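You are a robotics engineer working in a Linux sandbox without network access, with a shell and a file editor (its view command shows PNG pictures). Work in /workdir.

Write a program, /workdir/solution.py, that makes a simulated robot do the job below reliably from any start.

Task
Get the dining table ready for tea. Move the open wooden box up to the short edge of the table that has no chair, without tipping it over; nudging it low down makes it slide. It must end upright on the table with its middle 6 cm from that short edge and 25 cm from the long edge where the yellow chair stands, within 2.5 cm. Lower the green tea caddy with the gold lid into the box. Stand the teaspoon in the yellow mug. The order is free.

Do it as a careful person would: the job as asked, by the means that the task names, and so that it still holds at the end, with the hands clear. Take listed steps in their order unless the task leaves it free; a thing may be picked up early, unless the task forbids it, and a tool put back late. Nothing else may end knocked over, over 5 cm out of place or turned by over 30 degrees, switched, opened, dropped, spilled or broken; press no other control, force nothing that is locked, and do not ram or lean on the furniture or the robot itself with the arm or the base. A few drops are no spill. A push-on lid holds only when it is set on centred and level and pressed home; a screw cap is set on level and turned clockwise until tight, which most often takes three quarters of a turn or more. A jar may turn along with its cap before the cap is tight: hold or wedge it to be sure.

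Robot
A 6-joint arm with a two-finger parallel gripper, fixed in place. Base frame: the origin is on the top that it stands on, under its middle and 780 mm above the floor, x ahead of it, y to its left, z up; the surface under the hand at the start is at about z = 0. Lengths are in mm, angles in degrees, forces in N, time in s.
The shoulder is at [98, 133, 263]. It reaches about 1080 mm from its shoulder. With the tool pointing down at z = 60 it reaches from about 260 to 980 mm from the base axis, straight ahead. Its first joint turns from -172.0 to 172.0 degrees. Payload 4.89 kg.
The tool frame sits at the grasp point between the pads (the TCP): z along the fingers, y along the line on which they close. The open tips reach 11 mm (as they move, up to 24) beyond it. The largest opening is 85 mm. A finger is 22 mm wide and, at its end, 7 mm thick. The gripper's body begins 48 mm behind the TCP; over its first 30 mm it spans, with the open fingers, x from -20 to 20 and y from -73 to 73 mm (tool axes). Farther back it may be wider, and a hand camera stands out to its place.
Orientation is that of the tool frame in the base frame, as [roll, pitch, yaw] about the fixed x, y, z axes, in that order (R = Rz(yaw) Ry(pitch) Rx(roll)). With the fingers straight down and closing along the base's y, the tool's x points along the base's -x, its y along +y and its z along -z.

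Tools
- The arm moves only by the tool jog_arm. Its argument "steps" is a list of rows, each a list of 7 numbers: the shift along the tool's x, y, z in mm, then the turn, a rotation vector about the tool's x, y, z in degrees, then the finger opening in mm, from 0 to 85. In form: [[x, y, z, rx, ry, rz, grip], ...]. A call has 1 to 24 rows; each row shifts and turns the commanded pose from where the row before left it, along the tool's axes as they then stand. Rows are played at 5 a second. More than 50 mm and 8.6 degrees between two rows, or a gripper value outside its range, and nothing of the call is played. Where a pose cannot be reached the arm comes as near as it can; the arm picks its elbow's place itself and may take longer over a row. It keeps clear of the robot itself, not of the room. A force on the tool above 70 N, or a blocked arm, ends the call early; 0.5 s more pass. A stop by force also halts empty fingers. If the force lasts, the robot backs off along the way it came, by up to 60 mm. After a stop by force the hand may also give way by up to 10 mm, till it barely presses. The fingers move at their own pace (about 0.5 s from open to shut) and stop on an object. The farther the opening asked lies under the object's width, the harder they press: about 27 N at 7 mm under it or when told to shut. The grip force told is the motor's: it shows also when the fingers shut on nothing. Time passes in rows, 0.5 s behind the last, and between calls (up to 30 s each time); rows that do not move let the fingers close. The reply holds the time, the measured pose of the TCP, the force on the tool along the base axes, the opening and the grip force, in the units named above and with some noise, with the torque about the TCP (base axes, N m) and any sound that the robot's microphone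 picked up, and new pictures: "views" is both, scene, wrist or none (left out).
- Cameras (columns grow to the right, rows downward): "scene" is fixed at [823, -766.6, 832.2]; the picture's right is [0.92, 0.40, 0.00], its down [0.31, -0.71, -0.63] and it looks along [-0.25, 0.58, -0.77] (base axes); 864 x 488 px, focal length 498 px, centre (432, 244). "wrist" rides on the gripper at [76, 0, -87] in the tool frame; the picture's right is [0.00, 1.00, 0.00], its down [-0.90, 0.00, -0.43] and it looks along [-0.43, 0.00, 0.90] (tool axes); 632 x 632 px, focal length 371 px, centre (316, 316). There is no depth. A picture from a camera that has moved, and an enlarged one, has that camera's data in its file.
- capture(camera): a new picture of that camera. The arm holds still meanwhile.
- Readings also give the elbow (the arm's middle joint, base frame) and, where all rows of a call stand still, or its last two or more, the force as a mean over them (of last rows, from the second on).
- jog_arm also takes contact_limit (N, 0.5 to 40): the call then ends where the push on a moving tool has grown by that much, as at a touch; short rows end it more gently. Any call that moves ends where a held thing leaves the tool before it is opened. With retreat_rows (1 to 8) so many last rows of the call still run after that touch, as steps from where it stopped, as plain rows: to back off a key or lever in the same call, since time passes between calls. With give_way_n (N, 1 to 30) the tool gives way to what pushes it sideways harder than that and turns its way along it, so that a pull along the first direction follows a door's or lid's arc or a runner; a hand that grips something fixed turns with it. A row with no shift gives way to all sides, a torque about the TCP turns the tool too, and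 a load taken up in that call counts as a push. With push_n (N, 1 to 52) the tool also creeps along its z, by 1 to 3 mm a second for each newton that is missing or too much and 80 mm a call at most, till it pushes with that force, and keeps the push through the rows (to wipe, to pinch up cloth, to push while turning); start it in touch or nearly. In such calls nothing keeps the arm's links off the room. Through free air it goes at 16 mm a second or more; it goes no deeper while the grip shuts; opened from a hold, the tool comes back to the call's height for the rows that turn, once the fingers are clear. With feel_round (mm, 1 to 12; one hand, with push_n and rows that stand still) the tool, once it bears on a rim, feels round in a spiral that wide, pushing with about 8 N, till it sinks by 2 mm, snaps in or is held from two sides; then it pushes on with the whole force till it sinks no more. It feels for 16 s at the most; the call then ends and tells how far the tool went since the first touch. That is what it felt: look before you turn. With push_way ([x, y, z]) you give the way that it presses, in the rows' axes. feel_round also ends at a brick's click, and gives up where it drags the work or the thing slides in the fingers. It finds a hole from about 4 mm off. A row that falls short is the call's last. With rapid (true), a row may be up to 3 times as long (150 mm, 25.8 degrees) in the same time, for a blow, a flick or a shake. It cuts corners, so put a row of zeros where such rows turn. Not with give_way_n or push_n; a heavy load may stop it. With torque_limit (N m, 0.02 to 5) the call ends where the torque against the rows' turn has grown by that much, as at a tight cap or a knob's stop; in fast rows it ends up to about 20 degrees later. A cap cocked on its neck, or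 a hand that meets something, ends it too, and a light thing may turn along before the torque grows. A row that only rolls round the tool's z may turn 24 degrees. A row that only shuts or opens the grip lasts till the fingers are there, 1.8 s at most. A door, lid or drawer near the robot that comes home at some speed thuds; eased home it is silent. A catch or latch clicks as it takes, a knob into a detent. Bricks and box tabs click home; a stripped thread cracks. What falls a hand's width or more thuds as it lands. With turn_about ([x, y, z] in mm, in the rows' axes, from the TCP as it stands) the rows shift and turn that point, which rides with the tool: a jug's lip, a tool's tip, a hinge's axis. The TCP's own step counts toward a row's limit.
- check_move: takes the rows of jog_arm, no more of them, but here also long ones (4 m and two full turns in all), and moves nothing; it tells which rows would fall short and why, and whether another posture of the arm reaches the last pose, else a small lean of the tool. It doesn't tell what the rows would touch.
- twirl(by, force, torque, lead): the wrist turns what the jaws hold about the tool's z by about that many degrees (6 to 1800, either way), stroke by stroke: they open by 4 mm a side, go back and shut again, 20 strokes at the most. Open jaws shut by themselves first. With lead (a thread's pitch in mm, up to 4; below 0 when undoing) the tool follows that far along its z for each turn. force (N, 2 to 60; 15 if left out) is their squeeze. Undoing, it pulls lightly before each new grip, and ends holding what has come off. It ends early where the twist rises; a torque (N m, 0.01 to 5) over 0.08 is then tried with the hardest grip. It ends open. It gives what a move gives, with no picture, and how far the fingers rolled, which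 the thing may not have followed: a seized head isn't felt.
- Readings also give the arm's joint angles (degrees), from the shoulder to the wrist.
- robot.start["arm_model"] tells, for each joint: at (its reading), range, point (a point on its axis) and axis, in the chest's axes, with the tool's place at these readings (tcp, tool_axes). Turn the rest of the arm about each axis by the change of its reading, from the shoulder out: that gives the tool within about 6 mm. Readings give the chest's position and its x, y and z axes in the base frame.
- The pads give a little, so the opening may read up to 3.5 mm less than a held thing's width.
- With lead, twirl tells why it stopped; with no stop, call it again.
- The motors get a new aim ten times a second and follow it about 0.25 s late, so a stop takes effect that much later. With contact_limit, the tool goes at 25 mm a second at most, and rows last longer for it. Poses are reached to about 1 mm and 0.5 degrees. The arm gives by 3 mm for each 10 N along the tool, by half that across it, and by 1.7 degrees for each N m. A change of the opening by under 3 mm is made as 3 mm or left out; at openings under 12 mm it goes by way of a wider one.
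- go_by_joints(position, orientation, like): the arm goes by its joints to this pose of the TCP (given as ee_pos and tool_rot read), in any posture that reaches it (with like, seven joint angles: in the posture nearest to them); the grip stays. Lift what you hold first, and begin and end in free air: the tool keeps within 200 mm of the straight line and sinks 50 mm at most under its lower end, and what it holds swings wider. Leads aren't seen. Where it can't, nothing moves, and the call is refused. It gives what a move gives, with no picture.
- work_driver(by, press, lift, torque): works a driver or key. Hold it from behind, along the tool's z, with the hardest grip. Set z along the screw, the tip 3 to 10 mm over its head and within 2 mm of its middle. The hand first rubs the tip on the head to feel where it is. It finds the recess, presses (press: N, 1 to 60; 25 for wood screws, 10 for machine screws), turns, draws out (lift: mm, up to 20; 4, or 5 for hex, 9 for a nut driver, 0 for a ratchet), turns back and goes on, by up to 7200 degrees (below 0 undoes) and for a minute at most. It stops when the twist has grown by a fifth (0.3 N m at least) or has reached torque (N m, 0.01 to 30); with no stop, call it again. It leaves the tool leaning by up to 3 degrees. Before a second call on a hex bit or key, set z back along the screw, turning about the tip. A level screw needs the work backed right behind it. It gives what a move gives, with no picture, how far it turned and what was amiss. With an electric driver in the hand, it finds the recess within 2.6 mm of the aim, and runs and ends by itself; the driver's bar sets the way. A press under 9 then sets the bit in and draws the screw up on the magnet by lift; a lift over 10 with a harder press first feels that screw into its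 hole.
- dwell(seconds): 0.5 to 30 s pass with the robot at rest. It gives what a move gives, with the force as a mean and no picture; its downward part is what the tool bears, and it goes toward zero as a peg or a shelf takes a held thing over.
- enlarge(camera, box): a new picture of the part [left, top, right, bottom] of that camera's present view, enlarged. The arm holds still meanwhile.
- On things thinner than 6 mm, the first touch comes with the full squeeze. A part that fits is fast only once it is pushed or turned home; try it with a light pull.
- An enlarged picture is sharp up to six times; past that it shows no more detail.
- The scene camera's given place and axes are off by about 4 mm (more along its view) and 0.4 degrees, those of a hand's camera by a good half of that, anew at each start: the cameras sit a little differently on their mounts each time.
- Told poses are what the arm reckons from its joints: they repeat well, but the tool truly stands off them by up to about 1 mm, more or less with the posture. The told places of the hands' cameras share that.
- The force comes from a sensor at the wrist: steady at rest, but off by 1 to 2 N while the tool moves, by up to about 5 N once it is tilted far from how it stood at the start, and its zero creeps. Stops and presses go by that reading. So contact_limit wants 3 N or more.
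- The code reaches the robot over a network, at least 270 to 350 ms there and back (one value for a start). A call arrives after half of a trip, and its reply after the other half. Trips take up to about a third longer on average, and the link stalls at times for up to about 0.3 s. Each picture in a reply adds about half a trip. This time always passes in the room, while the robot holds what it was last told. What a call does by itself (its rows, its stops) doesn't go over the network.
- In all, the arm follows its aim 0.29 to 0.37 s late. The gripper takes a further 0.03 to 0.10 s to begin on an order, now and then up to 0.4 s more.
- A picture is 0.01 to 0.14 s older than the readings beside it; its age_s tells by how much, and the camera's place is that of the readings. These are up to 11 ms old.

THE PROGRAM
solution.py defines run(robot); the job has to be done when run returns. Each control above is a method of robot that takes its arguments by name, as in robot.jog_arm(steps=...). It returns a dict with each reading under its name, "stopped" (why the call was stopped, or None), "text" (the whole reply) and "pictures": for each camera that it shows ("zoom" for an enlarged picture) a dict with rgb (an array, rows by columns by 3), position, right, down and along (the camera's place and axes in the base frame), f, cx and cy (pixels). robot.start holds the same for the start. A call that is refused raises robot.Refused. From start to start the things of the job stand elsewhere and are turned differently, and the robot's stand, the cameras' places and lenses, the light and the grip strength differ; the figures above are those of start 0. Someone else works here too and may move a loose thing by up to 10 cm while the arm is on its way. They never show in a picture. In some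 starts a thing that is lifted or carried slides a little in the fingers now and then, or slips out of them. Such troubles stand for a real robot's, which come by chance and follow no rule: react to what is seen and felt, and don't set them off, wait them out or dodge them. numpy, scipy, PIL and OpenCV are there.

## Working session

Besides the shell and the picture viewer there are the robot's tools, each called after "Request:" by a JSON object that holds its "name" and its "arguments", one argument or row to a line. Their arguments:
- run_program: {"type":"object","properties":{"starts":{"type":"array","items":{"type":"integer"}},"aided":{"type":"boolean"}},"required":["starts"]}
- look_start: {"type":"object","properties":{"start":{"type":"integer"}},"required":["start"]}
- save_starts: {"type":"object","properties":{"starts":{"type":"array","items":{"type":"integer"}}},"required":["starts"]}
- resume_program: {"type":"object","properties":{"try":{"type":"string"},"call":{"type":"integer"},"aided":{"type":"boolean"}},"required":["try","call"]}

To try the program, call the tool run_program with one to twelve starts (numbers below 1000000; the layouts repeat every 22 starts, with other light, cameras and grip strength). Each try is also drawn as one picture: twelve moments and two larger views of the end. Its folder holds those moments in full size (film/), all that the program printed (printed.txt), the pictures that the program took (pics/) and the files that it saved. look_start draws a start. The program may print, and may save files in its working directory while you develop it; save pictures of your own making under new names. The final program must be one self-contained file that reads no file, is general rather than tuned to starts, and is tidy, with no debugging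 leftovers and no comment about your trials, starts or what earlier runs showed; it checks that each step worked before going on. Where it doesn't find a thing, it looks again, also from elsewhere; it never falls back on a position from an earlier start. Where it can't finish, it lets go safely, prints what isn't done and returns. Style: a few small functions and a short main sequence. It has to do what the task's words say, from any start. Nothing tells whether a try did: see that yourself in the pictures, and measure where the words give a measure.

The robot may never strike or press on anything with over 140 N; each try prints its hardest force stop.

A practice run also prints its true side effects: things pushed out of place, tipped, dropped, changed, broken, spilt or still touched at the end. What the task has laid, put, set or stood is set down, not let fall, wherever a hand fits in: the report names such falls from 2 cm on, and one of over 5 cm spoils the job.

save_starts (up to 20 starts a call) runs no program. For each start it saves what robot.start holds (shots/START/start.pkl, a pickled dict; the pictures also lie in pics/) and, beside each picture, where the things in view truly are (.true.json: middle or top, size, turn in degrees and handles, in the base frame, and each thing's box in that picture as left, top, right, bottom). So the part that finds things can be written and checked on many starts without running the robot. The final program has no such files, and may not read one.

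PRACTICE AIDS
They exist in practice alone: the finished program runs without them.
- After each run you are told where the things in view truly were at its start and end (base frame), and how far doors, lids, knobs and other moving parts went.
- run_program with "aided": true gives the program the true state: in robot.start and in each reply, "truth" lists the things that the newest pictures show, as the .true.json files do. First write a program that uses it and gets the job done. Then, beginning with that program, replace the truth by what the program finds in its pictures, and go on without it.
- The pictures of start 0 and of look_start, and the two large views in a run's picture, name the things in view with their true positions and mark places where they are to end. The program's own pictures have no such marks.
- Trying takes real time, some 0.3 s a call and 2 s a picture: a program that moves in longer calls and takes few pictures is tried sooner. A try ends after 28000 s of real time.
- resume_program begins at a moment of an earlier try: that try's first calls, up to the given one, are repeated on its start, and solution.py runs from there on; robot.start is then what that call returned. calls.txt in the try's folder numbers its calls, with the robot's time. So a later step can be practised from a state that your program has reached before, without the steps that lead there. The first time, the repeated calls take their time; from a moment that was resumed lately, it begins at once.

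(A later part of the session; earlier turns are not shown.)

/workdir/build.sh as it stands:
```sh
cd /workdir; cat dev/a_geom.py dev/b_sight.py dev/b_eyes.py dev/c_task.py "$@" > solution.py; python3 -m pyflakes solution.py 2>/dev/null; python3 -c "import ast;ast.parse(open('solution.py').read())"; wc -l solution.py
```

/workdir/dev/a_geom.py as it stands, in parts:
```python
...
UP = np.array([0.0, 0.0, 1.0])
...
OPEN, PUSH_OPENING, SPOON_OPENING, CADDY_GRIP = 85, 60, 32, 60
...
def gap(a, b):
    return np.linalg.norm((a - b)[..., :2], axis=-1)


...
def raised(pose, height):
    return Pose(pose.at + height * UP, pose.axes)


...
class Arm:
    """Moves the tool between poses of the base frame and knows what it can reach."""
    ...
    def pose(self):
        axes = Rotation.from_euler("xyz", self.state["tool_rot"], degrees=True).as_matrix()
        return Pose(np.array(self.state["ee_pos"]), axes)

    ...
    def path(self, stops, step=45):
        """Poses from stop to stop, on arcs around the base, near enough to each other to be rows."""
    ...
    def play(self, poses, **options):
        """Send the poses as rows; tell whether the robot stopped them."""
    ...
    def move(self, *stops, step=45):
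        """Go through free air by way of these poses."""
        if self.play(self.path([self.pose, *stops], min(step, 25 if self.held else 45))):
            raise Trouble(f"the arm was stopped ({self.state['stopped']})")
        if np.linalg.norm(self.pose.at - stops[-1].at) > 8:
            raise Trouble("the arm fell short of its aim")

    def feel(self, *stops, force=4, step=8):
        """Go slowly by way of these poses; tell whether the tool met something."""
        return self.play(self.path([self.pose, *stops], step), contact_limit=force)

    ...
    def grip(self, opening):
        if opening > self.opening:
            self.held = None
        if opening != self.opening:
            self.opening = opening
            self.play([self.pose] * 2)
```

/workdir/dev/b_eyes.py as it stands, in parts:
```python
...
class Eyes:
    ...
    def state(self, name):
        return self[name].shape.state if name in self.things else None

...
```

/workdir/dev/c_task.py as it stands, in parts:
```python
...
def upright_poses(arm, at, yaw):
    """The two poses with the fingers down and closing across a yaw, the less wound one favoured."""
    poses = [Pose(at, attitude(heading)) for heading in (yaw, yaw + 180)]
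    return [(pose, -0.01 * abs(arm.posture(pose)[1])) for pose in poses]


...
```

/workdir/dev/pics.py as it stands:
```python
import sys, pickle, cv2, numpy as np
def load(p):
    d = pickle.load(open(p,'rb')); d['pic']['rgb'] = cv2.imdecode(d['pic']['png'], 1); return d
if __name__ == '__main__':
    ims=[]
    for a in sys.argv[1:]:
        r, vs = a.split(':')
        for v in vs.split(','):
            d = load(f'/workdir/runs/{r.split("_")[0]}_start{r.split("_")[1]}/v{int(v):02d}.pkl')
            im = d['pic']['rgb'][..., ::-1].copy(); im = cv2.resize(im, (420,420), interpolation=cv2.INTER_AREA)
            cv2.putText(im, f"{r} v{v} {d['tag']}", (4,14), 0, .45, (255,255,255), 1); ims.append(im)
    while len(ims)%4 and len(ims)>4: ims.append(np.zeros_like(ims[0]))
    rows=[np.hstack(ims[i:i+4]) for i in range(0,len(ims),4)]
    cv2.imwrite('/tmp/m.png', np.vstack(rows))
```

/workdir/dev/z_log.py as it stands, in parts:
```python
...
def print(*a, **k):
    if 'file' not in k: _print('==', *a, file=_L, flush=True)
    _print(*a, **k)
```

```bash
cd /workdir && cat dev/exp1.py | head -80; echo; echo ---2; cat dev/exp2.py; echo ---3; cat dev/exp3.py; echo ---4; cat dev/exp4.py; echo ---5; cat dev/exp5.py; ls runs | wc -l; ls runs | head -40
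```

```text
import numpy as np, pickle, cv2
from scipy.spatial.transform import Rotation
UP=np.array([0,0,1.])
def turn(axis,deg): return Rotation.from_euler(axis,deg,degrees=True).as_matrix()
def wrap(a): return (a+180)%360-180
def way(deg): return np.array([np.cos(np.radians(deg)),np.sin(np.radians(deg)),0])
def bearing(v): return np.degrees(np.arctan2(v[1],v[0]))
def attitude(h,tilt=0,lean=0): return turn('z',h)@np.diag([1.,-1,-1])@turn('x',lean)@turn('y',tilt)
def joints(p,R):
    W=p-242*R[:,2]-[60,0,263]
    q1=bearing(W)-np.degrees(np.arcsin(134/np.hypot(*W[:2])))
    n=way(q1+90);a=np.cross(R[:,2],n);a/=np.linalg.norm(a)
    return q1,np.degrees(np.arctan2(np.cross(-a,R[:,0])@R[:,2],-a@R[:,0])),np.linalg.norm(W-100*a-134*n)
def split(p,R):
    ax=np.cross(-UP,R[:,2]);s=np.linalg.norm(ax);sw=ax/max(s,1e-9)*np.arctan2(s,-R[2,2])
    h=bearing(Rotation.from_rotvec(-sw).apply(R[:,0]));q1,q6,_=joints(p,R);g=q1+180-q6
    return np.r_[p,sw,g+wrap(h-g)]
def join(s): return s[:3],Rotation.from_rotvec(s[3:6]).as_matrix()@attitude(s[6])
class Arm:
    def __init__(s,robot): s.robot=robot;s.r=robot.start;s.grip=85
    def pose(s): return np.array(s.r['ee_pos']),Rotation.from_euler('xyz',s.r['tool_rot'],degrees=True).as_matrix()
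    def move(s,p,R,grip=None,step=45,tag='',**kw):
        if grip is not None: s.grip=grip
        a,b=split(*s.pose()),split(p,R);d=b-a
        n=int(max(1,np.ceil(np.linalg.norm(d[:3])/step),np.ceil(np.hypot(np.degrees(np.linalg.norm(d[3:6])),d[6])/7.5)))
        P=[join(a+d*i/n) for i in range(n+1)]
        rows=[[*(A.T@(q-p0)),*Rotation.from_matrix(A.T@B).as_rotvec(degrees=True),s.grip] for (p0,A),(q,B) in zip(P,P[1:])]
        rows=np.array(rows+[[0]*6+[s.grip]]).tolist()
        for i in range(0,len(rows),24):
            s.r=s.robot.jog_arm(steps=rows[i:i+24],**kw)
            if s.r['stopped']: break
        r=s.r;print(tag,r['clock'],np.round(p,1),r['ee_pos'],'F',r['contact_force'],'g',r['grip_width'],r['finger_force'],r['stopped'],[l for l in r['text'].split('\n') if l.split(':')[0] not in r and 'joints allow' not in l], round(joints(p,R)[1]),r['joint angles'][6],round(joints(p,R)[2]),r['joint angles'][3])
    def look(s,cam='wrist'):
        return s.robot.capture(camera=cam)
    def truth(s,name):
        return [t for t in s.look('scene')['truth'] if t['name']==name][0]
def run(robot):
    arm=Arm(robot);T={t['name']:t for t in robot.start['truth']}
    sc=robot.start['pictures']['scene']
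    def zoom(P,w):
        D=P-sc['position'];x=sc['cx']+sc['f']*(D@sc['right'])/(D@sc['along']);y=sc['cy']+sc['f']*(D@sc['down'])/(D@sc['along'])
        robot.enlarge(camera='scene',box=[int(max(0,x-w)),int(max(0,y-w*.56)),int(min(863,x+w)),int(min(487,y+w*.56))])
    sp=T['teaspoon'];h=sp['yaw']+90;c=np.array([*sp['centre'][:2],0.])
    th=30;R=attitude(h,th);g=c-45*way(h);corner=np.array([-11,0,23.])
    arm.move(g+150*UP-R@corner,R,32);arm.look()
    arm.move(g+20*UP-R@corner,R);arm.look()
    arm.move(g-8*UP-R@corner,R,step=2,contact_limit=4,tag='touch');print('corner',arm.pose()[0]+R@corner)
    arm.look();print(arm.r['ee_pos'],arm.r['contact_force'])
    p=arm.pose()[0];arm.move(p+1.5*UP,R);arm.move(p+1.5*UP,R,0,tag='shut');arm.look();print(arm.truth('teaspoon'))
    arm.move(p+40*UP,R,step=10);arm.look();print(arm.truth('teaspoon'));zoom(p+40*UP,100)
    arm.move(p+220*UP,R,step=30);arm.look();print(arm.truth('teaspoon'))
    m=T['yellow mug'];mc=np.array([*m['centre'][:2],0.])-19.5*way(m['yaw'])
    h=bearing(-mc);R=attitude(h,th-70);tip=corner+112*np.array([np.cos(np.radians(th)),0,np.sin(np.radians(th))])
    aim=mc+12*way(h)
    arm.move(aim+130*UP-R@tip,R,step=30);arm.look();print(arm.truth('teaspoon'));zoom(aim+150*UP,100)
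    arm.move(aim+30*UP-R@tip,R,step=10,contact_limit=4);arm.look()
    arm.move(aim-5*UP-R@tip,R,step=2,contact_limit=3,tag='bottom');arm.look();print('tip',arm.pose()[0]+R@tip,arm.truth('teaspoon'));zoom(aim+100*UP,100)
    p=arm.pose()[0];arm.move(p,R,30);arm.look();arm.move(p-60*R[:,2],R,step=15);arm.move(p-60*R[:,2]+100*UP,R,85);arm.look();print(arm.truth('teaspoon'))
    # caddy
    cd=T['green tea caddy'];c=np.array([*cd['centre'][:2],0.]);h=cd['yaw']+90
    if abs(wrap(h-bearing(-c)))>90:h+=180
    R=attitude(h);arm.move(c+250*UP,R,85);arm.move(c+135*UP,R);arm.look()
    for z in (80,72,68,64,60):
        arm.move(c+z*UP,R,85,step=10,contact_limit=5);arm.move(c+z*UP,R,60,tag='shut');zoom(c+90*UP,45);arm.move(c+z*UP,R,85)
    return
    arm.move(c+190*UP,R,step=20);arm.look();print(robot.dwell(seconds=0.6)['contact_force'],arm.truth('green tea caddy'))
    bx=T['wooden tea box'];b=np.array([*bx['centre'][:2],0.]);R=attitude(bx['yaw']+180)
    arm.move(b+190*UP,R,step=30);arm.look()
    arm.move(b+70*UP,R,step=5,contact_limit=5,tag='set');arm.look();print(arm.truth('green tea caddy'));zoom(b+100*UP,100)
    p=arm.pose()[0];arm.move(p,R,85);arm.move(b+220*UP,R,step=20);arm.look()
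    goal=np.array([*T['dining table']['top'][:2],0])+[286,-626,0]
    for ang,half,g in ((-136.4,100,55),(-46.4,55,85)):
        bx=arm.truth('wooden tea box');print(bx);b=np.array([*bx['centre'][:2],0.]);d=way(ang);dist=(goal-b)@d
        if ang<-100 and dist<0: d=-d;dist=-dist;ang+=180
        R=attitude(ang+180,-14);lead=np.array([-11,0,20. if g<80 else 11.])
        s=b-d*(half+15)+25*UP-R@lead
        arm.move(s+170*UP,R,g);arm.look();arm.move(s,R,step=15,contact_limit=5);arm.look()
        arm.move(s+d*(15+dist),R,step=5,contact_limit=15,tag='push');arm.look();zoom(s+d*(15+dist),100)
        arm.move(s+d*(dist),R,step=10);arm.move(s+d*dist+170*UP,R)
    print(goal,arm.truth('wooden tea box'))

---2


def run(robot):
    arm = Arm(robot)
    T={t['name']:t for t in robot.start['truth']}
    c=true_place('caddy',T['green tea caddy'])
    sc=robot.start['pictures']['scene']
    def zoom(P,w):
        D=P-sc['position'];x=sc['cx']+sc['f']*(D@sc['right'])/(D@sc['along']);y=sc['cy']+sc['f']*(D@sc['down'])/(D@sc['along'])
        r=robot.enlarge(camera='scene',box=[int(max(0,x-w)),int(max(0,y-w*.56)),int(min(863,x+w)),int(min(487,y+w*.56))])
        T.update({t['name']:t for t in r['truth']})
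        return T['green tea caddy lid']['now'],T['green tea caddy']['tilt'],T['green tea caddy']['foot_top_z']
    for z in (74,73,72,71,70,76,78,82,88):
        c=true_place('caddy',T['green tea caddy'])
        pose=plan_upright(arm,c,z,OPEN,{})
        if arm.pose.at[2]>200: arm.move(raised(pose,200))
        arm.move(raised(pose,45));arm.feel(pose);arm.move(pose);z0=arm.pose.at[2]
        arm.grip(0);s=arm.state
        a=(z,z0,s['ee_pos'][2],s['grip_width'],s['finger_force'],s['contact_force'][2])
        arm.move(raised(pose,15),step=10);robot.dwell(seconds=1)
        b=zoom(pose.at+15*UP,40);w=arm.width
        arm.feel(raised(pose,-4),step=3,force=4);arm.grip(OPEN)
        arm.move(raised(pose,45));d=zoom(pose.at,80)
        print(a,'lifted',w,b,'after',d)
---3
import numpy as np
def run(robot):
    def look(tag,s):
        r=robot.capture(camera='wrist')
        T={t['name']:t for t in r['truth']}
        c=T.get('green tea caddy',{});l=T.get('green tea caddy lid',{})
        print(tag,s['ee_pos'],s['grip_width'],s['finger_force'],s['contact_force'],s['wrist_torque'],'lid',l.get('now'),c.get('centre'),c.get('yaw'),c.get('tilt'),c.get('foot_top_z'),s['stopped'])
    def jog(z,g,n=2,**k):
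        return robot.jog_arm(steps=[[0,0,z/n,0,0,0,g]]*n,**k)
    print(list(robot.start.keys()))
    look('start',robot.start)
    look('grip',jog(0,60))
    look('lift5',jog(-5,60))
    look('lift15',jog(-10,60))
    look('lift30',jog(-15,60))
    look('lift110',jog(-80,60,4))
    look('dwell',robot.dwell(seconds=2))
---4


def run(robot):
    arm = Arm(robot)
    T={t['name']:t for t in robot.start['truth']}
    L=open('log.txt','w')
    def look(tag):
        r=robot.capture(camera='scene');T.update({t['name']:t for t in r['truth']})
        c=T['green tea caddy'];off=(np.array(c['centre'])-arm.pose.at)@arm.pose.axes
        print(tag,arm.state['clock'],arm.state['ee_pos'][2],arm.width,arm.state['finger_force'],'off',off.round(),'tilt',c['tilt'],'lid',T.get('green tea caddy lid',{}).get('now'),arm.state['stopped'],file=L,flush=True)
        return c['tilt']<8 and np.abs(off-[0,0,26]).max()<25
    for G in (72,60):
        for _ in range(3):
            c=true_place('caddy',T['green tea caddy'])
            pose=plan_upright(arm,c,75,OPEN,{})
            arm.grip(OPEN)
            if arm.pose.at[2]>200: arm.move(raised(pose,200))
            arm.move(raised(pose,45));look('above')
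            if gap(true_place('caddy',T['green tea caddy']).at,c.at)>2: continue
            hit=arm.feel(pose);look('down')
            if not hit and gap(true_place('caddy',T['green tea caddy']).at,c.at)<3: break
            arm.move(raised(arm.pose,50))
        arm.grip(G);look(f'grip{G}')
        for h in (30,110,150,110,150,110,150,110,30):
            arm.play(arm.path(arm.pose,raised(pose,h),22))
            if not look(f'h{h}'): return
        arm.feel(raised(pose,-4),step=5,force=4);arm.grip(OPEN);arm.move(raised(pose,45))
---5


def run(robot):
    arm = Arm(robot); eyes = Eyes(robot, arm)
    eyes.survey()
    eyes.inspect("caddy"); c = eyes["caddy"]
    k = int(abs(c.at[0]) / 10) % 4
    arm.grip(0)
    d = way(c.yaw + 90 * k)
    ax = attitude(bearing(arm.pivot - c.at))
    print("topple", k, c.at, c.yaw)
    arm.travel(Pose(c.at - 75 * d + 108 * UP, ax), {"c": c._replace(shape=STOOD_SPOON)} if 0 else {})  if 0 else None
    arm.travel(Pose(c.at - 80 * d + 170 * UP, ax), eyes.things)
    arm.move(Pose(c.at - 80 * d + 108 * UP, ax))
    arm.feel(Pose(c.at + 30 * d + 108 * UP, ax), force=20)
    arm.move(raised(arm.pose, 120))
    attempt(eyes.sweep, 440, 440, np.linspace(-80, 80, 3))
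    eyes.survey()
    if not attempt(lower_caddy, arm, eyes): attempt(let_go, arm, eyes)
109
003_start0
004_start11
005_start11
006_start7
007_start1
007_start11
007_start21
007_start8
008_start0
008_start10
008_start12
008_start13
008_start14
008_start2
008_start21
008_start3
008_start4
008_start5
008_start6
008_start9
009_start8
009_start9
010_start9
011_start9
012_start9
013_start9
014_start14
014_start15
014_start16
014_start17
014_start18
014_start19
014_start8
014_start9
015_start1
015_start15
015_start21
015_start7
016_start1
016_start15
```

```bash
cd /workdir && python3 dev/pics.py 031_74:15,16,17,18,55,147,148,149 031_59:16,17,18,22
```

```text
(no output)
```

View /tmp/m.png

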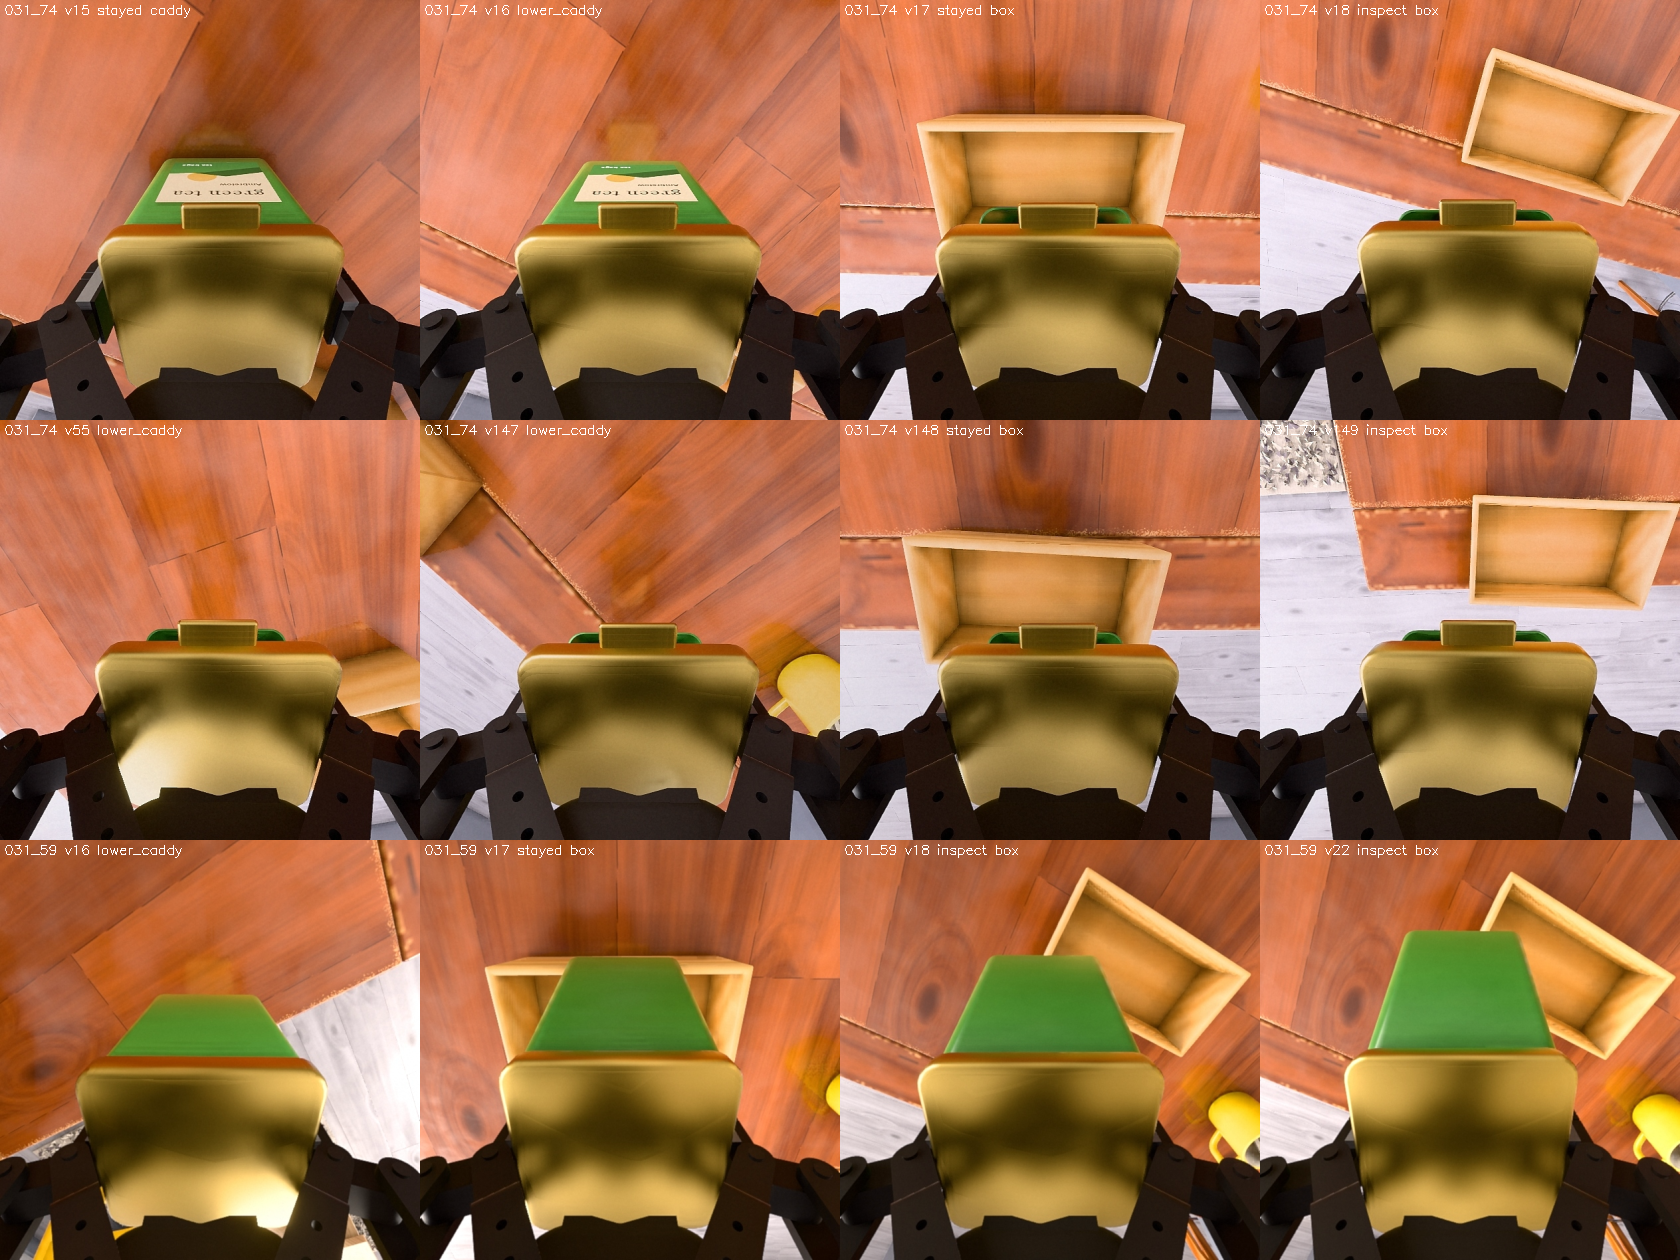

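```bash
cd /workdir && for d in runs/003_start0 runs/009_start8 runs/009_start9 runs/010_start9 runs/011_start9 runs/012_start9 runs/013_start9; do echo "== $d"; ls $d | head -8 | tr '\n' ' '; echo; cut -c1-220 $d/printed.txt | tail -22; [ -f $d/log.txt ] && cut -c1-200 $d/log.txt | tail -22; done 2>/dev/null | head -150; ls runs | sed -n 1,3p; ls
```

```text
== runs/003_start0
calls.txt film film.png pics printed.txt solution.py 
tool_rot: [-179.8, -0.2, 113.0]
contact_force: [-0.2, 0.2, -0.3]
wrist_torque: [-0.03, -0.03, 0.01]
grip_width: 85.3
finger_force: 0.1
joint angles: [-35.1, 30.4, 0.0, 96.6, 126.8, 90.1, 32.0]
elbow: [240.0, -118.0, 628.9]
joints allow a turn about the tool's z of: [140.0, -200.0]
chest position: [0.0, -0.1, 263.1]
chest axes: [[1.0, 0.0, 0.0], [0.0, 1.0, 0.0], [0.0, 0.0, 1.0]]
[ 650. -250.  150.] clock: 23.3
ee_pos: [649.6, -249.8, 150.0]
tool_rot: [179.9, 0.2, 113.1]
contact_force: [0.4, 0.1, 0.0]
wrist_torque: [-0.03, 0.05, 0.01]
grip_width: 0.0
finger_force: 21.9
joint angles: [-35.1, 30.2, 0.0, 97.2, 127.7, 90.0, 31.9]
elbow: [238.9, -117.1, 630.1]
joints allow a turn about the tool's z of: [140.0, -200.0]
chest position: [0.0, -0.1, 263.1]
chest axes: [[1.0, 0.0, 0.0], [0.0, 1.0, 0.0], [0.0, 0.0, 1.0]]
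== runs/009_start8
calls.txt film film.png pics printed.txt solution.py 
(74, np.float64(74.0), 74.0, 0.0, 29.6, 0.2) lifted 0.0 (-0.0, 0, [0.0, 95.0]) after (-0.0, 0, [0.0, 95.0])
(73, np.float64(72.8), 73.2, 74.8, 35.9, 0.2) lifted 74.8 (-0.0, 0, [15.0, 110.0]) after (-0.0, 0, [0.0, 95.0])
(72, np.float64(71.6), 72.6, 75.6, 35.8, 2.7) lifted 75.2 (-0.0, 0, [13.0, 109.0]) after (-0.0, 0, [0.0, 95.0])
(71, np.float64(71.1), 72.1, 75.6, 35.2, 3.4) lifted 75.6 (-0.0, 0, [13.0, 108.0]) after (-0.0, 0, [0.0, 95.0])
(70, np.float64(69.6), 71.2, 76.8, 35.7, 2.8) lifted 76.8 (-0.0, 1, [12.0, 107.0]) after (-0.0, 0, [0.0, 95.0])
(76, np.float64(75.9), 76.1, 75.6, 36.7, 0.3) lifted 75.6 (0.0, 0, [15.0, 110.0]) after (-0.0, 0, [0.0, 95.0])
(78, np.float64(77.9), 78.8, 75.2, 36.6, 0.4) lifted 75.6 (0.7, 1, [0.0, 96.0]) after (0.0, 0, [0.0, 95.0])
(82, np.float64(82.1), 82.6, 75.2, 36.9, 0.3) lifted 75.2 (0.9, 1, [13.0, 109.0]) after (-0.0, 0, [0.0, 95.0])
(88, np.float64(88.4), 88.7, 75.6, 36.8, 0.1) lifted 75.6 (0.9, 1, [12.0, 109.0]) after (0.0, 0, [0.0, 95.0])
== runs/009_start9
calls.txt film film.png pics printed.txt solution.py 
Traceback (most recent call last):
  File "solution.py", line 538, in run
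    arm.move(raised(pose,45));arm.feel(pose);arm.move(pose);z0=arm.pose.at[2]
                                             ~~~~~~~~^^^^^^
  File "solution.py", line 208, in move
    raise Trouble("the arm fell short of its aim")
<run_path>.Trouble: the arm fell short of its aim
== runs/010_start9
calls.txt film film.png pics printed.txt solution.py 
['stopped', 'text', 'clock', 'ee_pos', 'tool_rot', 'contact_force', 'wrist_torque', 'grip_width', 'finger_force', 'joint angles', 'elbow', "joints allow a turn about the tool's z of", 'chest position', 'chest axes', 'tru
start [394.0, -541.2, 74.5] 84.8 0.0 [-0.4, -0.9, 0.7] [0.13, -0.07, 0.01] lid -0.0 [394.0, -541.0, 48.0] -121.0 0 [0.0, 95.0] None
grip [394.0, -541.3, 74.8] 75.2 42.3 [0.3, -1.3, 1.5] [0.12, 0.02, 0.01] lid 0.1 [394.0, -541.0, 48.0] -121.0 0 [0.0, 95.0] None
lift5 [393.9, -541.0, 78.2] 75.2 42.1 [-0.1, -0.1, -1.0] [0.02, -0.03, 0.01] lid 0.1 [394.0, -541.0, 51.0] -121.0 0 [3.0, 99.0] None
lift15 [394.1, -541.0, 89.4] 75.2 42.4 [0.0, 0.0, -1.3] [0.0, 0.0, 0.0] lid 0.1 [394.0, -541.0, 62.0] -121.0 0 [15.0, 110.0] None
lift30 [394.0, -541.2, 104.2] 75.2 42.5 [0.6, -0.7, -2.3] [0.09, 0.08, -0.01] lid 0.1 [394.0, -541.0, 77.0] -121.0 0 [30.0, 125.0] None
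lift110 [393.9, -541.1, 184.0] 76.0 42.5 [-0.4, 0.1, -1.8] [-0.02, -0.02, -0.01] lid 78.7 [415.0, -550.0, 68.0] -117.0 34 [8.0, 127.0] None
dwell [393.9, -541.0, 184.4] 76.0 42.6 [-0.2, -0.2, -1.9] [0.03, 0.0, -0.01] lid 78.7 [415.0, -550.0, 68.0] -117.0 34 [8.0, 127.0] None
== runs/011_start9
calls.txt film film.png pics printed.txt solution.py 
grip [393.9, -541.3, 74.7] 75.2 41.7 [-0.3, -1.4, 0.7] [0.14, -0.04, 0.0] lid 0.0 [394.0, -541.0, 48.0] -121.0 0 [0.0, 95.0] None
lift10 [394.4, -540.9, 84.5] 75.2 42.1 [0.4, -0.4, -1.3] [0.06, 0.05, -0.01] lid 0.0 [394.0, -541.0, 57.0] -121.0 0 [10.0, 105.0] None
lift20 [394.3, -541.2, 94.6] 75.2 42.4 [0.3, -0.9, -1.6] [0.14, 0.05, -0.01] lid 0.0 [394.0, -541.0, 67.0] -121.0 0 [20.0, 115.0] None
lift30 [394.1, -541.4, 104.3] 75.2 42.5 [-0.2, -0.7, -1.9] [0.1, -0.04, -0.01] lid 0.0 [394.0, -541.0, 77.0] -121.0 0 [29.0, 125.0] None
lift40 [394.1, -541.3, 114.4] 75.2 41.8 [-0.1, -0.8, -1.0] [0.1, -0.01, 0.0] lid 0.1 [394.0, -541.0, 87.0] -121.0 0 [40.0, 135.0] None
lift50 [393.9, -540.9, 124.5] 75.2 41.9 [-0.2, -0.6, -1.3] [0.09, -0.04, 0.0] lid 0.1 [394.0, -541.0, 97.0] -121.0 0 [50.0, 145.0] None
lift60 [394.0, -541.1, 134.5] 75.2 41.7 [0.2, -0.7, -1.4] [0.1, 0.02, -0.01] lid 0.1 [394.0, -541.0, 107.0] -121.0 0 [60.0, 155.0] None
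lift70 [394.0, -540.7, 144.1] 75.2 42.4 [0.2, -1.0, -1.4] [0.14, 0.02, 0.0] lid 0.1 [394.0, -541.0, 117.0] -121.0 0 [69.0, 165.0] None
lift80 [393.9, -541.4, 154.2] 75.2 42.3 [-0.4, -0.8, -1.7] [0.12, -0.06, 0.0] lid 0.1 [394.0, -541.0, 127.0] -121.0 0 [79.0, 175.0] None
lift90 [393.7, -541.3, 164.7] 75.2 42.1 [-0.2, -1.0, -1.4] [0.15, -0.03, -0.01] lid 0.1 [394.0, -541.0, 137.0] -121.0 0 [90.0, 185.0] None
lift100 [393.7, -541.3, 175.0] 75.2 42.0 [0.4, -1.1, -1.1] [0.16, 0.05, -0.01] lid 0.1 [394.0, -541.0, 147.0] -121.0 0 [100.0, 195.0] None
lift110 [393.8, -541.0, 184.2] 75.2 42.4 [-0.4, 0.1, -1.1] [-0.02, -0.07, 0.0] lid 0.1 [393.0, -541.0, 157.0] -121.0 0 [109.0, 205.0] None
== runs/012_start9
calls.txt film film.png pics printed.txt solution.py 
grip [393.9, -541.3, 74.7] 75.2 41.7 [-0.3, -1.4, 0.7] [0.14, -0.04, 0.0] lid 0.0 [394.0, -541.0, 48.0] -121.0 0 [0.0, 95.0] None
slow110 [393.7, -540.9, 184.2] 75.2 42.1 [-0.6, -0.8, -1.8] [0.11, -0.1, 0.0] lid 0.0 [394.0, -541.0, 157.0] -121.0 0 [109.0, 205.0] None
up8 [393.6, -541.2, 264.8] 75.2 42.4 [-0.3, -0.2, -1.6] [0.02, -0.05, -0.01] lid 0.0 [393.0, -541.0, 237.0] -121.0 0 [190.0, 285.0] None
down8 [393.5, -541.7, 184.4] 75.2 42.5 [0.3, -0.7, -0.9] [0.1, 0.03, 0.0] lid 0.0 [393.0, -542.0, 158.0] -121.0 0 [110.0, 205.0] None
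up4 [393.4, -541.1, 264.2] 75.2 41.8 [0.5, -0.4, -1.9] [0.05, 0.05, 0.0] lid 0.0 [393.0, -541.0, 237.0] -121.0 0 [189.0, 284.0] None
down4 [393.6, -541.8, 201.1] 60.1 0.1 [0.4, -0.7, 0.3] [0.08, 0.06, 0.0] lid -0.0 [217.0, -368.0, 45.0] -136.0 93 [6.0, 84.0] stopped in row 4: the held thing left the tool; the commanded pose is now the measured one
up3 [393.7, -542.0, 281.0] 60.1 0.1 [0.1, -0.4, 0.0] [0.05, 0.01, -0.01] lid 0.0 [223.0, -380.0, 37.0] 51.0 89 [0.0, 74.0] None
down3 [393.8, -541.9, 201.4] 60.1 0.1 [-0.1, -0.3, 0.3] [0.04, -0.01, -0.01] lid 0.0 [223.0, -380.0, 37.0] 51.0 89 [0.0, 74.0] None
up2 [393.8, -541.5, 281.2] 60.1 0.1 [-0.1, -0.5, -0.1] [0.07, -0.02, -0.01] lid 0.0 [223.0, -380.0, 37.0] 51.0 89 [0.0, 74.0] None
down2 [393.8, -541.9, 201.4] 60.1 0.0 [-0.8, -0.7, 0.6] [0.11, -0.12, 0.0] lid 0.0 [223.0, -380.0, 37.0] 51.0 89 [0.0, 74.0] None
== runs/013_start9
calls.txt film film.png pics printed.txt solution.py 
grip [394.0, -541.2, 74.5] 75.2 17.0 [0.1, -0.4, 0.1] [0.13, -0.05, 0.01] lid 0.0 [394.0, -541.0, 48.0] -121.0 0 [0.0, 95.0] None
lift30 [393.9, -541.0, 104.5] 75.2 17.3 [-0.4, 0.3, -1.5] [-0.04, -0.07, 0.0] lid 0.7 [394.0, -541.0, 77.0] -121.0 1 [29.0, 125.0] None
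lift110 [393.8, -541.0, 184.6] 75.2 17.7 [1.0, -1.7, -2.2] [0.24, 0.14, -0.01] lid 0.7 [394.0, -541.0, 157.0] -121.0 1 [109.0, 205.0] None
up4 [393.8, -541.2, 224.7] 75.2 17.8 [0.4, -0.1, -1.8] [0.01, 0.05, 0.0] lid 0.7 [394.0, -542.0, 197.0] -121.0 1 [149.0, 245.0] None
down4 [393.8, -541.3, 184.5] 75.2 17.0 [-0.4, 0.0, -0.6] [0.0, -0.06, 0.0] lid 0.7 [394.0, -541.0, 157.0] -121.0 1 [108.0, 205.0] None
up4 [393.7, -541.0, 224.9] 75.2 17.2 [-0.2, -1.2, -1.5] [0.16, -0.03, -0.01] lid 0.7 [394.0, -542.0, 197.0] -121.0 1 [149.0, 245.0] None
down4 [393.6, -541.0, 183.8] 75.2 17.0 [0.2, -0.4, -0.6] [0.06, 0.02, 0.0] lid 0.7 [394.0, -541.0, 157.0] -121.0 1 [109.0, 205.0] None
up4 [393.3, -541.0, 224.7] 75.2 17.7 [0.7, -0.3, -2.2] [0.03, 0.09, -0.01] lid 0.7 [394.0, -542.0, 197.0] -121.0 1 [149.0, 245.0] None
down4 [393.8, -541.2, 184.4] 75.2 17.6 [-0.3, -0.9, -1.0] [0.11, -0.04, 0.0] lid 0.7 [395.0, -542.0, 157.0] -121.0 1 [109.0, 205.0] None
003_start0
004_start11
005_start11
build.sh
dev
mont.py
old
pics
runs
shots
solution.py
start0
t1.py
t2.py
t3.py
```

```bash
cd /workdir && head -5 runs/031_start74/calls.txt | cut -c1-200; for d in runs/0[1-3]*; do f=$d/log.txt; [ -f $f ] || f=$d/printed.txt; n=$(grep -ciE "slipped|has slid|way to the box" $f); s=$(grep -iE "slipped|has slid|way to the box" $f | sed -E 's/.*Trouble: //; s/the //g; s/ (out of|in) fingers.//' | tr '\n' ';' | cut -c1-150); echo "$(basename $d) $n $s"; done | awk '$2>0'; echo; ls runs | sed 's/.*start//' | sort -n | uniq -c | awk '{printf "%s(%s) ", $2, $1}'
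```

```text
1 3.2 s jog_arm
2 3.6 s capture
3 6.9 s jog_arm
4 7.2 s capture
5 10.5 s jog_arm
030_start59 1 spoon slipped;
031_start59 2 way to box is blocked.;caddy slipped;
031_start72 1 spoon slipped;
031_start74 19 way to box is blocked.;caddy slipped;caddy slipped;way to box is blocked.;caddy slipped;caddy slipped;caddy slipped;way to box is blocked.;caddy slipp

0(4) 1(4) 2(5) 3(5) 4(1) 5(1) 6(1) 7(5) 8(4) 9(9) 10(1) 11(3) 12(4) 13(1) 14(2) 15(4) 16(1) 17(1) 18(1) 19(2) 20(1) 21(4) 40(1) 41(1) 42(1) 43(1) 44(1) 45(1) 46(1) 47(1) 48(1) 49(1) 50(3) 51(1) 52(1) 53(1) 54(1) 55(1) 56(1) 57(1) 58(1) 59(4) 60(1) 61(1) 62(1) 63(1) 64(1) 65(2) 66(1) 67(1) 68(1) 69(2) 70(2) 71(1) 72(2) 73(1) 74(1) 75(1) 
```

```bash
cd /workdir && ls runs/028_start50 runs/026_start40 | head -20; for d in runs/0[0-3]*; do for f in $d/log.txt $d/printed.txt; do [ -f $f ] && grep -iE "Trouble" $f | sed -E 's/.*Trouble: //' | cut -c1-40 | sort | uniq -c | tr '\n' ';' | tr -s ' ' | cut -c1-260 | sed "s|^|$(basename $d) |" ; done | head -1; done | awk 'NF>1'
```

```text
runs/026_start40:
calls.txt
film
film.png
log.txt
pics
printed.txt
solution.py
v01.pkl
v02.pkl
v03.pkl
v04.pkl
v05.pkl
v06.pkl
v07.pkl
v08.pkl
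v09.pkl
v10.pkl
v11.pkl
v12.pkl
007_start1  1 8 trouble 35.5 [538.7, -353.1, 36.6] 31.; 1 TROUBLE stand_spoon the way down to the ;
007_start21  1 raise Trouble("the arm fell short of; 1 raise Trouble("the caddy cannot be h; 1 11 trouble 64.3 [821.3, -416.8, 260.7] 8; 1 TROUBLE lower_caddy the caddy cannot be ; 1 the arm fell short of its aim; 1 the caddy cannot be handled there;
008_start13  1 8 trouble 35.9 [648.0, -144.7, 40.2] 31.;
008_start14  1 8 trouble 45.2 [850.6, -124.1, 217.7] 0.;
008_start21  1 8 trouble 33.9 [807.1, -251.8, 40.0] 32.;
008_start9  1 18 trouble 99.7 [855.0, -195.1, 186.1] 7; 1 24 trouble 128.4 [930.7, -120.1, 261.0] ; 1 30 trouble 155.8 [929.0, -119.4, 258.1] ; 1 36 trouble 183.4 [930.1, -121.5, 257.5] ; 1 42 trouble 210.5 [928.4, -118.2, 257.7] ; 1 48 trouble 237.9 [931.4, -121.3, 262.
009_start9  1 raise Trouble("the arm fell short of; 1 the arm fell short of its aim;
015_start1  6 the arm fell short of its aim.; 1 the spoon does not show in the mug.; 2 the spoon is nowhere to be seen.; 1 there is no room at the mug.;
015_start15  2 the arm fell short of its aim.; 2 the spoon did not come to stand on the m; 1 the spoon is nowhere to be seen.;
015_start21  3 the arm fell short of its aim.; 1 the caddy cannot be handled there.; 1 the fingertips did not find the table.; 1 the spoon is nowhere to be seen.; 4 there is no room to push the box.;
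015_start7  10 the arm fell short of its aim.; 1 the caddy has slid in the fingers.; 3 the caddy is nowhere to be seen.; 1 the spoon does not show in the mug.; 1 the spoon is nowhere to be seen.;
016_start21  2 there is no room to lower the caddy into;
016_start7  1 the caddy slipped out of the fingers.; 1 the spoon slipped out of the fingers.;
017_start15  1 the spoon did not come to stand.;
017_start7  9 the arm fell short of its aim.; 4 the spoon is nowhere to be seen.;
017_start9  1 the spoon slipped out of the fingers.; 1 the way to the box is blocked.;
018_start0  1 raise Trouble("the arm fell short of; 1 the arm fell short of its aim; 1 the arm fell short of its aim.;
018_start12  1 raise Trouble("the arm fell short of; 1 the arm fell short of its aim; 1 the arm fell short of its aim.;
018_start2  1 raise Trouble("the arm fell short of; 1 the arm fell short of its aim; 1 the arm fell short of its aim.;
018_start8  1 raise Trouble("the arm fell short of; 1 the arm fell short of its aim; 1 the arm fell short of its aim.;
019_start12  1 the arm fell short of its aim.;
021_start7  2 the spoon slipped out of the fingers.;
021_start9  1 the spoon slipped out of the fingers.;
022_start2  1 the caddy has slid in the fingers.;
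022_start3  1 the caddy has slid in the fingers.;
023_start2  1 toppled.;
023_start3  4 the arm fell short of its aim.;
024_start3  4 the arm fell short of its aim.;
025_start0  1 opened.;
025_start2  1 opened.;
025_start3  1 toppled.;
026_start42  1 the caddy has slid in the fingers.;
026_start43  1 there is no room to lower the caddy into;
026_start46  1 the caddy has slid in the fingers.;
026_start49  1 the spoon slipped out of the fingers.;
026_start50  10 the box is nowhere to be seen.; 5 the mug is nowhere to be seen.; 21 there is no free way for the arm.;
028_start50  1 the spoon is not where it was.;
028_start59  1 the caddy has slid in the fingers.; 1 the caddy slipped out of the fingers.; 1 the spoon is not where it was.; 1 the spoon slipped out of the fingers.; 1 there is no room to push the box.;
029_start59  1 the spoon is nowhere to be seen.; 2 the spoon slipped out of the fingers.; 2 there is no room to pinch the spoon.;
029_start65  3 the spoon slipped out of the fingers.; 4 there is no room to lower the caddy into; 3 there is no room to push the box.;
029_start67  1 the caddy slipped out of the fingers.;
029_start69  15 the mug is not where it was.;
029_start70  1 the caddy slipped out of the fingers.; 4 the spoon is nowhere to be seen.; 4 the way to the caddy is blocked.;
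029_start72  1 the caddy slipped out of the fingers.; 2 the spoon slipped out of the fingers.; 1 there is no room to take the caddy.;
030_start59  1 the spoon slipped out of the fingers.; 1 there is no room to pinch the spoon.;
031_start59  2 the box needs another push than was plan; 1 the caddy slipped out of the fingers.; 1 the fingers did not get the caddy.; 1 the way to the box is blocked.; 1 there is no room to push the box.;
031_start65  1 there is no room to lower the caddy into;
031_start72  1 the spoon slipped out of the fingers.;
031_start74  1 the caddy did not come to stand.; 1 the caddy does not stand with its lid sh; 12 the caddy slipped out of the fingers.; 7 the way to the box is blocked.;
```

```bash
cd /workdir && grep -E "lower_caddy<|==|!!|stayed box<.* 7[0-9]\.|feel.*w72" runs/031_start74/log.txt | cut -c1-190 | sed -n 20,140p
```

```text
== Trouble: the caddy did not come to stand.
    feel True left [ 1.1 -0.4  4.9] F[0.6, 0.0, 0.2] w72.2
    feel True left [ 0.1  0.1 34.8] F[-0.9, -1.4, -0.5] w72.2
v116 lower_caddy<persist 893 [ 572 -234  179] 75.7 [caddy [572.0, -232.0, 152.0] y-180.0 t1] [lid [572.0, -231.0, 205.0] yNone tNone]
   !! heard: thud [ 590. -316.  182.] [180.   0. 102.] [-43.  25.   0. 100. 125.  90.  34.] aim [ 578. -547.  186.] [ 0.  0. -1.] [-0.69  0.72  0.  ]
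== Trouble: the caddy slipped out of the fingers.
    feel True left [-0.2  0.4 17.2] F[-0.6, -1.6, -0.3] w72.2
== Trouble: the caddy slipped out of the fingers.
v147 lower_caddy<persist 1144 [ 698 -287  181] 75.3 [caddy [738.0, -284.0, 139.0] y-85.0 t40] [lid [697.0, -288.0, 204.0] yNone tNone]
v148 stayed box<persist 1149 [ 579 -548  184] 75.3 [box [569.0, -558.0, 43.0] y-50.0 t0] [caddy [606.0, -577.0, 142.0] y-137.0 t39] [lid [578.0, -548.0, 208.0] yNone tNone]
v150 stayed box<persist 1161 [ 568 -560  186] 75.3 [caddy [587.0, -583.0, 147.0] y-140.0 t30] [lid [567.0, -560.0, 210.0] yNone tNone]
v152 stayed box<persist 1173 [ 567 -562  186] 75.3 [caddy [586.0, -583.0, 149.0] y-139.0 t29] [lid [566.0, -561.0, 211.0] yNone tNone]
== Trouble: the way to the box is blocked.
   !! heard: thud [ 339. -420.  210.] [-180.    0.  132.] [-72.   9.   0. 117. 126.  90. -24.] aim [ 340. -420.  210.] [-0. -0. -1.] [-0.67  0.74 -0.  ]
== Trouble: the caddy slipped out of the fingers.
    feel True left [ 0.2  0.2 17.9] F[-0.7, -2.1, -2.4] w72.2
   !! heard: click [ 468. -354.  128.] [-180.   -0.  138.] [-55.  22.   0. 115. 137.  90. -13.] aim [ 467. -355.  115.] [ 0.  0. -1.] [-0.74  0.67  0.  ]
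v176 lower_caddy<persist 1359 [ 464 -368  180] 75.3 [caddy [463.0, -406.0, 138.0] y-180.0 t39] [lid [463.0, -366.0, 204.0] yNone tNone]
v177 stayed box<persist 1363 [ 571 -558  186] 75.3 [caddy [588.0, -580.0, 145.0] y-140.0 t30] [lid [569.0, -557.0, 211.0] yNone tNone]
v179 stayed box<persist 1375 [ 568 -562  186] 75.3 [caddy [585.0, -583.0, 148.0] y-140.0 t29] [lid [566.0, -560.0, 211.0] yNone tNone]
v181 stayed box<persist 1388 [ 568 -561  187] 75.3 [caddy [583.0, -578.0, 146.0] y-140.0 t25] [lid [566.0, -560.0, 213.0] yNone tNone]
== Trouble: the way to the box is blocked.
   !! heard: click [ 338. -422.  155.] [-180.   -0.  132.] [-72.  15.   0. 120. 135.  90. -24.] aim [ 338. -421.   60.] [-0.  0. -1.] [-0.67  0.74  0.  ]
== Trouble: the caddy slipped out of the fingers.
== Trouble: the caddy slipped out of the fingers.
== Trouble: the caddy slipped out of the fingers.
    feel True left [ 0.1 -0.3 18.9] F[-0.1, -1.0, -1.2] w72.2
v232 lower_caddy<persist 1764 [ 448 -366  180] 75.3 [caddy [448.0, -404.0, 138.0] y-180.0 t39] [lid [448.0, -364.0, 204.0] yNone tNone]
v233 stayed box<persist 1768 [ 572 -557  186] 75.3 [caddy [590.0, -579.0, 146.0] y-139.0 t30] [lid [571.0, -556.0, 211.0] yNone tNone]
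v235 stayed box<persist 1781 [ 567 -560  185] 75.3 [caddy [584.0, -578.0, 139.0] y-139.0 t27] [lid [566.0, -561.0, 210.0] yNone tNone]
v237 stayed box<persist 1793 [ 567 -561  186] 75.3 [caddy [586.0, -582.0, 139.0] y-140.0 t30] [lid [566.0, -561.0, 210.0] yNone tNone]
== Trouble: the way to the box is blocked.
== Trouble: the caddy slipped out of the fingers.
   !! heard: click [ 376. -452.  128.] [180.   0. 126.] [-69.  23.   0. 114. 137.  90. -15.] aim [ 376. -452.  115.] [ 0.  0. -1.] [-0.58  0.81  0.  ]
v253 lower_caddy<persist 1914 [ 388 -458  180] 75.3 [caddy [420.0, -476.0, 138.0] y-119.0 t39] [lid [386.0, -458.0, 204.0] yNone tNone]
v254 stayed box<persist 1917 [ 570 -558  185] 75.3 [caddy [587.0, -580.0, 145.0] y-140.0 t30] [lid [568.0, -557.0, 210.0] yNone tNone]
v256 stayed box<persist 1930 [ 568 -561  187] 75.3 [caddy [585.0, -581.0, 149.0] y-140.0 t29] [lid [566.0, -560.0, 211.0] yNone tNone]
v258 stayed box<persist 1942 [ 569 -561  187] 75.3 [caddy [585.0, -580.0, 151.0] y-140.0 t28] [lid [567.0, -560.0, 211.0] yNone tNone]
== Trouble: the way to the box is blocked.
   !! heard: click [ 378. -460.  128.] [180.   0. 125.] [-69.  24.   0. 112. 136.  90. -14.] aim [ 378. -461.  115.] [ 0.  0. -1.] [-0.57  0.82  0.  ]
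v271 lower_caddy<persist 2052 [ 386 -471  180] 75.3 [caddy [410.0, -500.0, 138.0] y-139.0 t39] [lid [384.0, -470.0, 204.0] yNone tNone]
v272 stayed box<persist 2056 [ 571 -558  186] 75.3 [caddy [589.0, -579.0, 144.0] y-140.0 t29] [lid [570.0, -557.0, 210.0] yNone tNone]
v274 stayed box<persist 2068 [ 568 -561  186] 75.3 [caddy [588.0, -584.0, 146.0] y-140.0 t31] [lid [566.0, -561.0, 210.0] yNone tNone]
v276 stayed box<persist 2081 [ 568 -561  187] 75.3 [caddy [586.0, -582.0, 149.0] y-140.0 t29] [lid [566.0, -561.0, 211.0] yNone tNone]
== Trouble: the way to the box is blocked.
   !! heard: click [ 381. -465.  128.] [180.   0. 124.] [-69.  24.   0. 112. 136.  90. -14.] aim [ 379. -464.  115.] [ 0.  0. -1.] [-0.57  0.82  0.  ]
== Trouble: the caddy slipped out of the fingers.
== Trouble: the caddy slipped out of the fingers.
== Not done: lower the caddy into the box
```

```bash
cd /workdir && grep -h -E "lower_caddy<" runs/02[689]_*/log.txt runs/031_*/log.txt /dev/null -H | sed -E 's|runs/||; s|/log.txt:| |' | awk '{print $1, $0}' | sed -E 's/^([^ ]+) .*\] ([0-9.]+) \[caddy \[[^]]*\] y[-0-9.]+ t([0-9]+).*/\1 \2 t\3/' | cut -c1-40 | column -c 200
```

```text
bash: column: command not found
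```

```bash
cd /workdir && cat > dev/exp9.py <<'E'


def run(robot):
    arm = Arm(robot)
    T = {t['name']: t for t in robot.start['truth']}
    L = open('log.txt', 'w')
    def look(tag):
        r = robot.capture(camera='wrist'); T.update({t['name']: t for t in r['truth']})
        c = T['green tea caddy']; off = (np.array(c['centre']) - arm.pose.at) @ arm.pose.axes
        lid = T.get('green tea caddy lid', {}).get('now')
        print(tag, arm.state['clock'], 'z', arm.state['ee_pos'][2], 'w', arm.width, 'f', arm.state['finger_force'], 'Fz', arm.state['contact_force'][2], 'off', off.round(), 'tilt', c['tilt'], 'lid', lid, arm.state['stopped'], file=L, flush=True)
        return c['tilt'] < 3 and np.abs(off - [0, 0, 26]).max() < 25
    def place():
        c = T['green tea caddy']
        return np.r_[c['centre'][:2], 0], c['yaw'] - 90
    def pose_for(z):
        at, yaw = place()
        return max(upright_poses(arm, at + z * UP, yaw), key=lambda o: o[1])[0]
    arm.move(raised(pose_for(75), 200))
    for z, G in CASES:
        arm.grip(OPEN)
        for _ in range(4):
            p = pose_for(z); arm.move(raised(p, 60)); look('above')
            if gap(pose_for(z).at, p.at) > 2: continue
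            hit = arm.feel(p); look('down')
            if not hit and gap(pose_for(z).at, p.at) < 3: break
            arm.move(raised(arm.pose, 50))
        arm.grip(G); look(f'GRIP {z} {G}')
        for h in (4, 8, 14):
            arm.play(arm.path([arm.pose, raised(p, h)], 10))
            if not look(f'   h{h}'): break
        arm.feel(raised(p, -4), step=5, force=4); look('   set'); arm.grip(OPEN); arm.move(raised(p, 60))
CASES = [(75, 60), (74, 60), (73, 60), (72, 60), (71, 60), (70, 60), (78, 60), (82, 60), (86, 60), (75, 72), (72, 72), (82, 72)]
E
sh build.sh dev/exp9.py
```

```text
1114 solution.py
```

Request:
{"name": "run_program", "arguments": {
  "starts": [74],
  "aided": true
}}

```text
start 74: the program ran to its end; ended at 246 s after 193 calls; force stops 0; side effects: none; picture: runs/032_start74/film.png
truly, at the start (base frame, mm): wooden tea box middle [651.0, -325.0, 43.0], turned -45.0 degrees; green tea caddy middle [382.0, -376.0, 48.0], turned -102.0 degrees; teaspoon middle [963.0, -139.0, 6.0], turned -41.0 degrees; yellow mug middle [812.0, -62.0, 46.0], turned -45.0 degrees; green tea caddy lid middle [381.0, -376.0, 100.0], turned to -0.0 degrees (shut 0.0, open 110.0)
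truly, at the end (base frame, mm): wooden tea box middle [651.0, -325.0, 43.0], turned -45.0 degrees; green tea caddy middle [385.0, -386.0, 48.0], turned -104.0 degrees; teaspoon middle [963.0, -139.0, 6.0], turned -41.0 degrees; yellow mug middle [812.0, -62.0, 46.0], turned -45.0 degrees; green tea caddy lid middle [385.0, -386.0, 100.0], turned to -0.0 degrees (shut 0.0, open 110.0)
truly, parts that move: green tea caddy lid turns from 0 (shut) to 110 (open) degrees: -0 at the start, -0 to 1.1 on the way, -0 at the end
```

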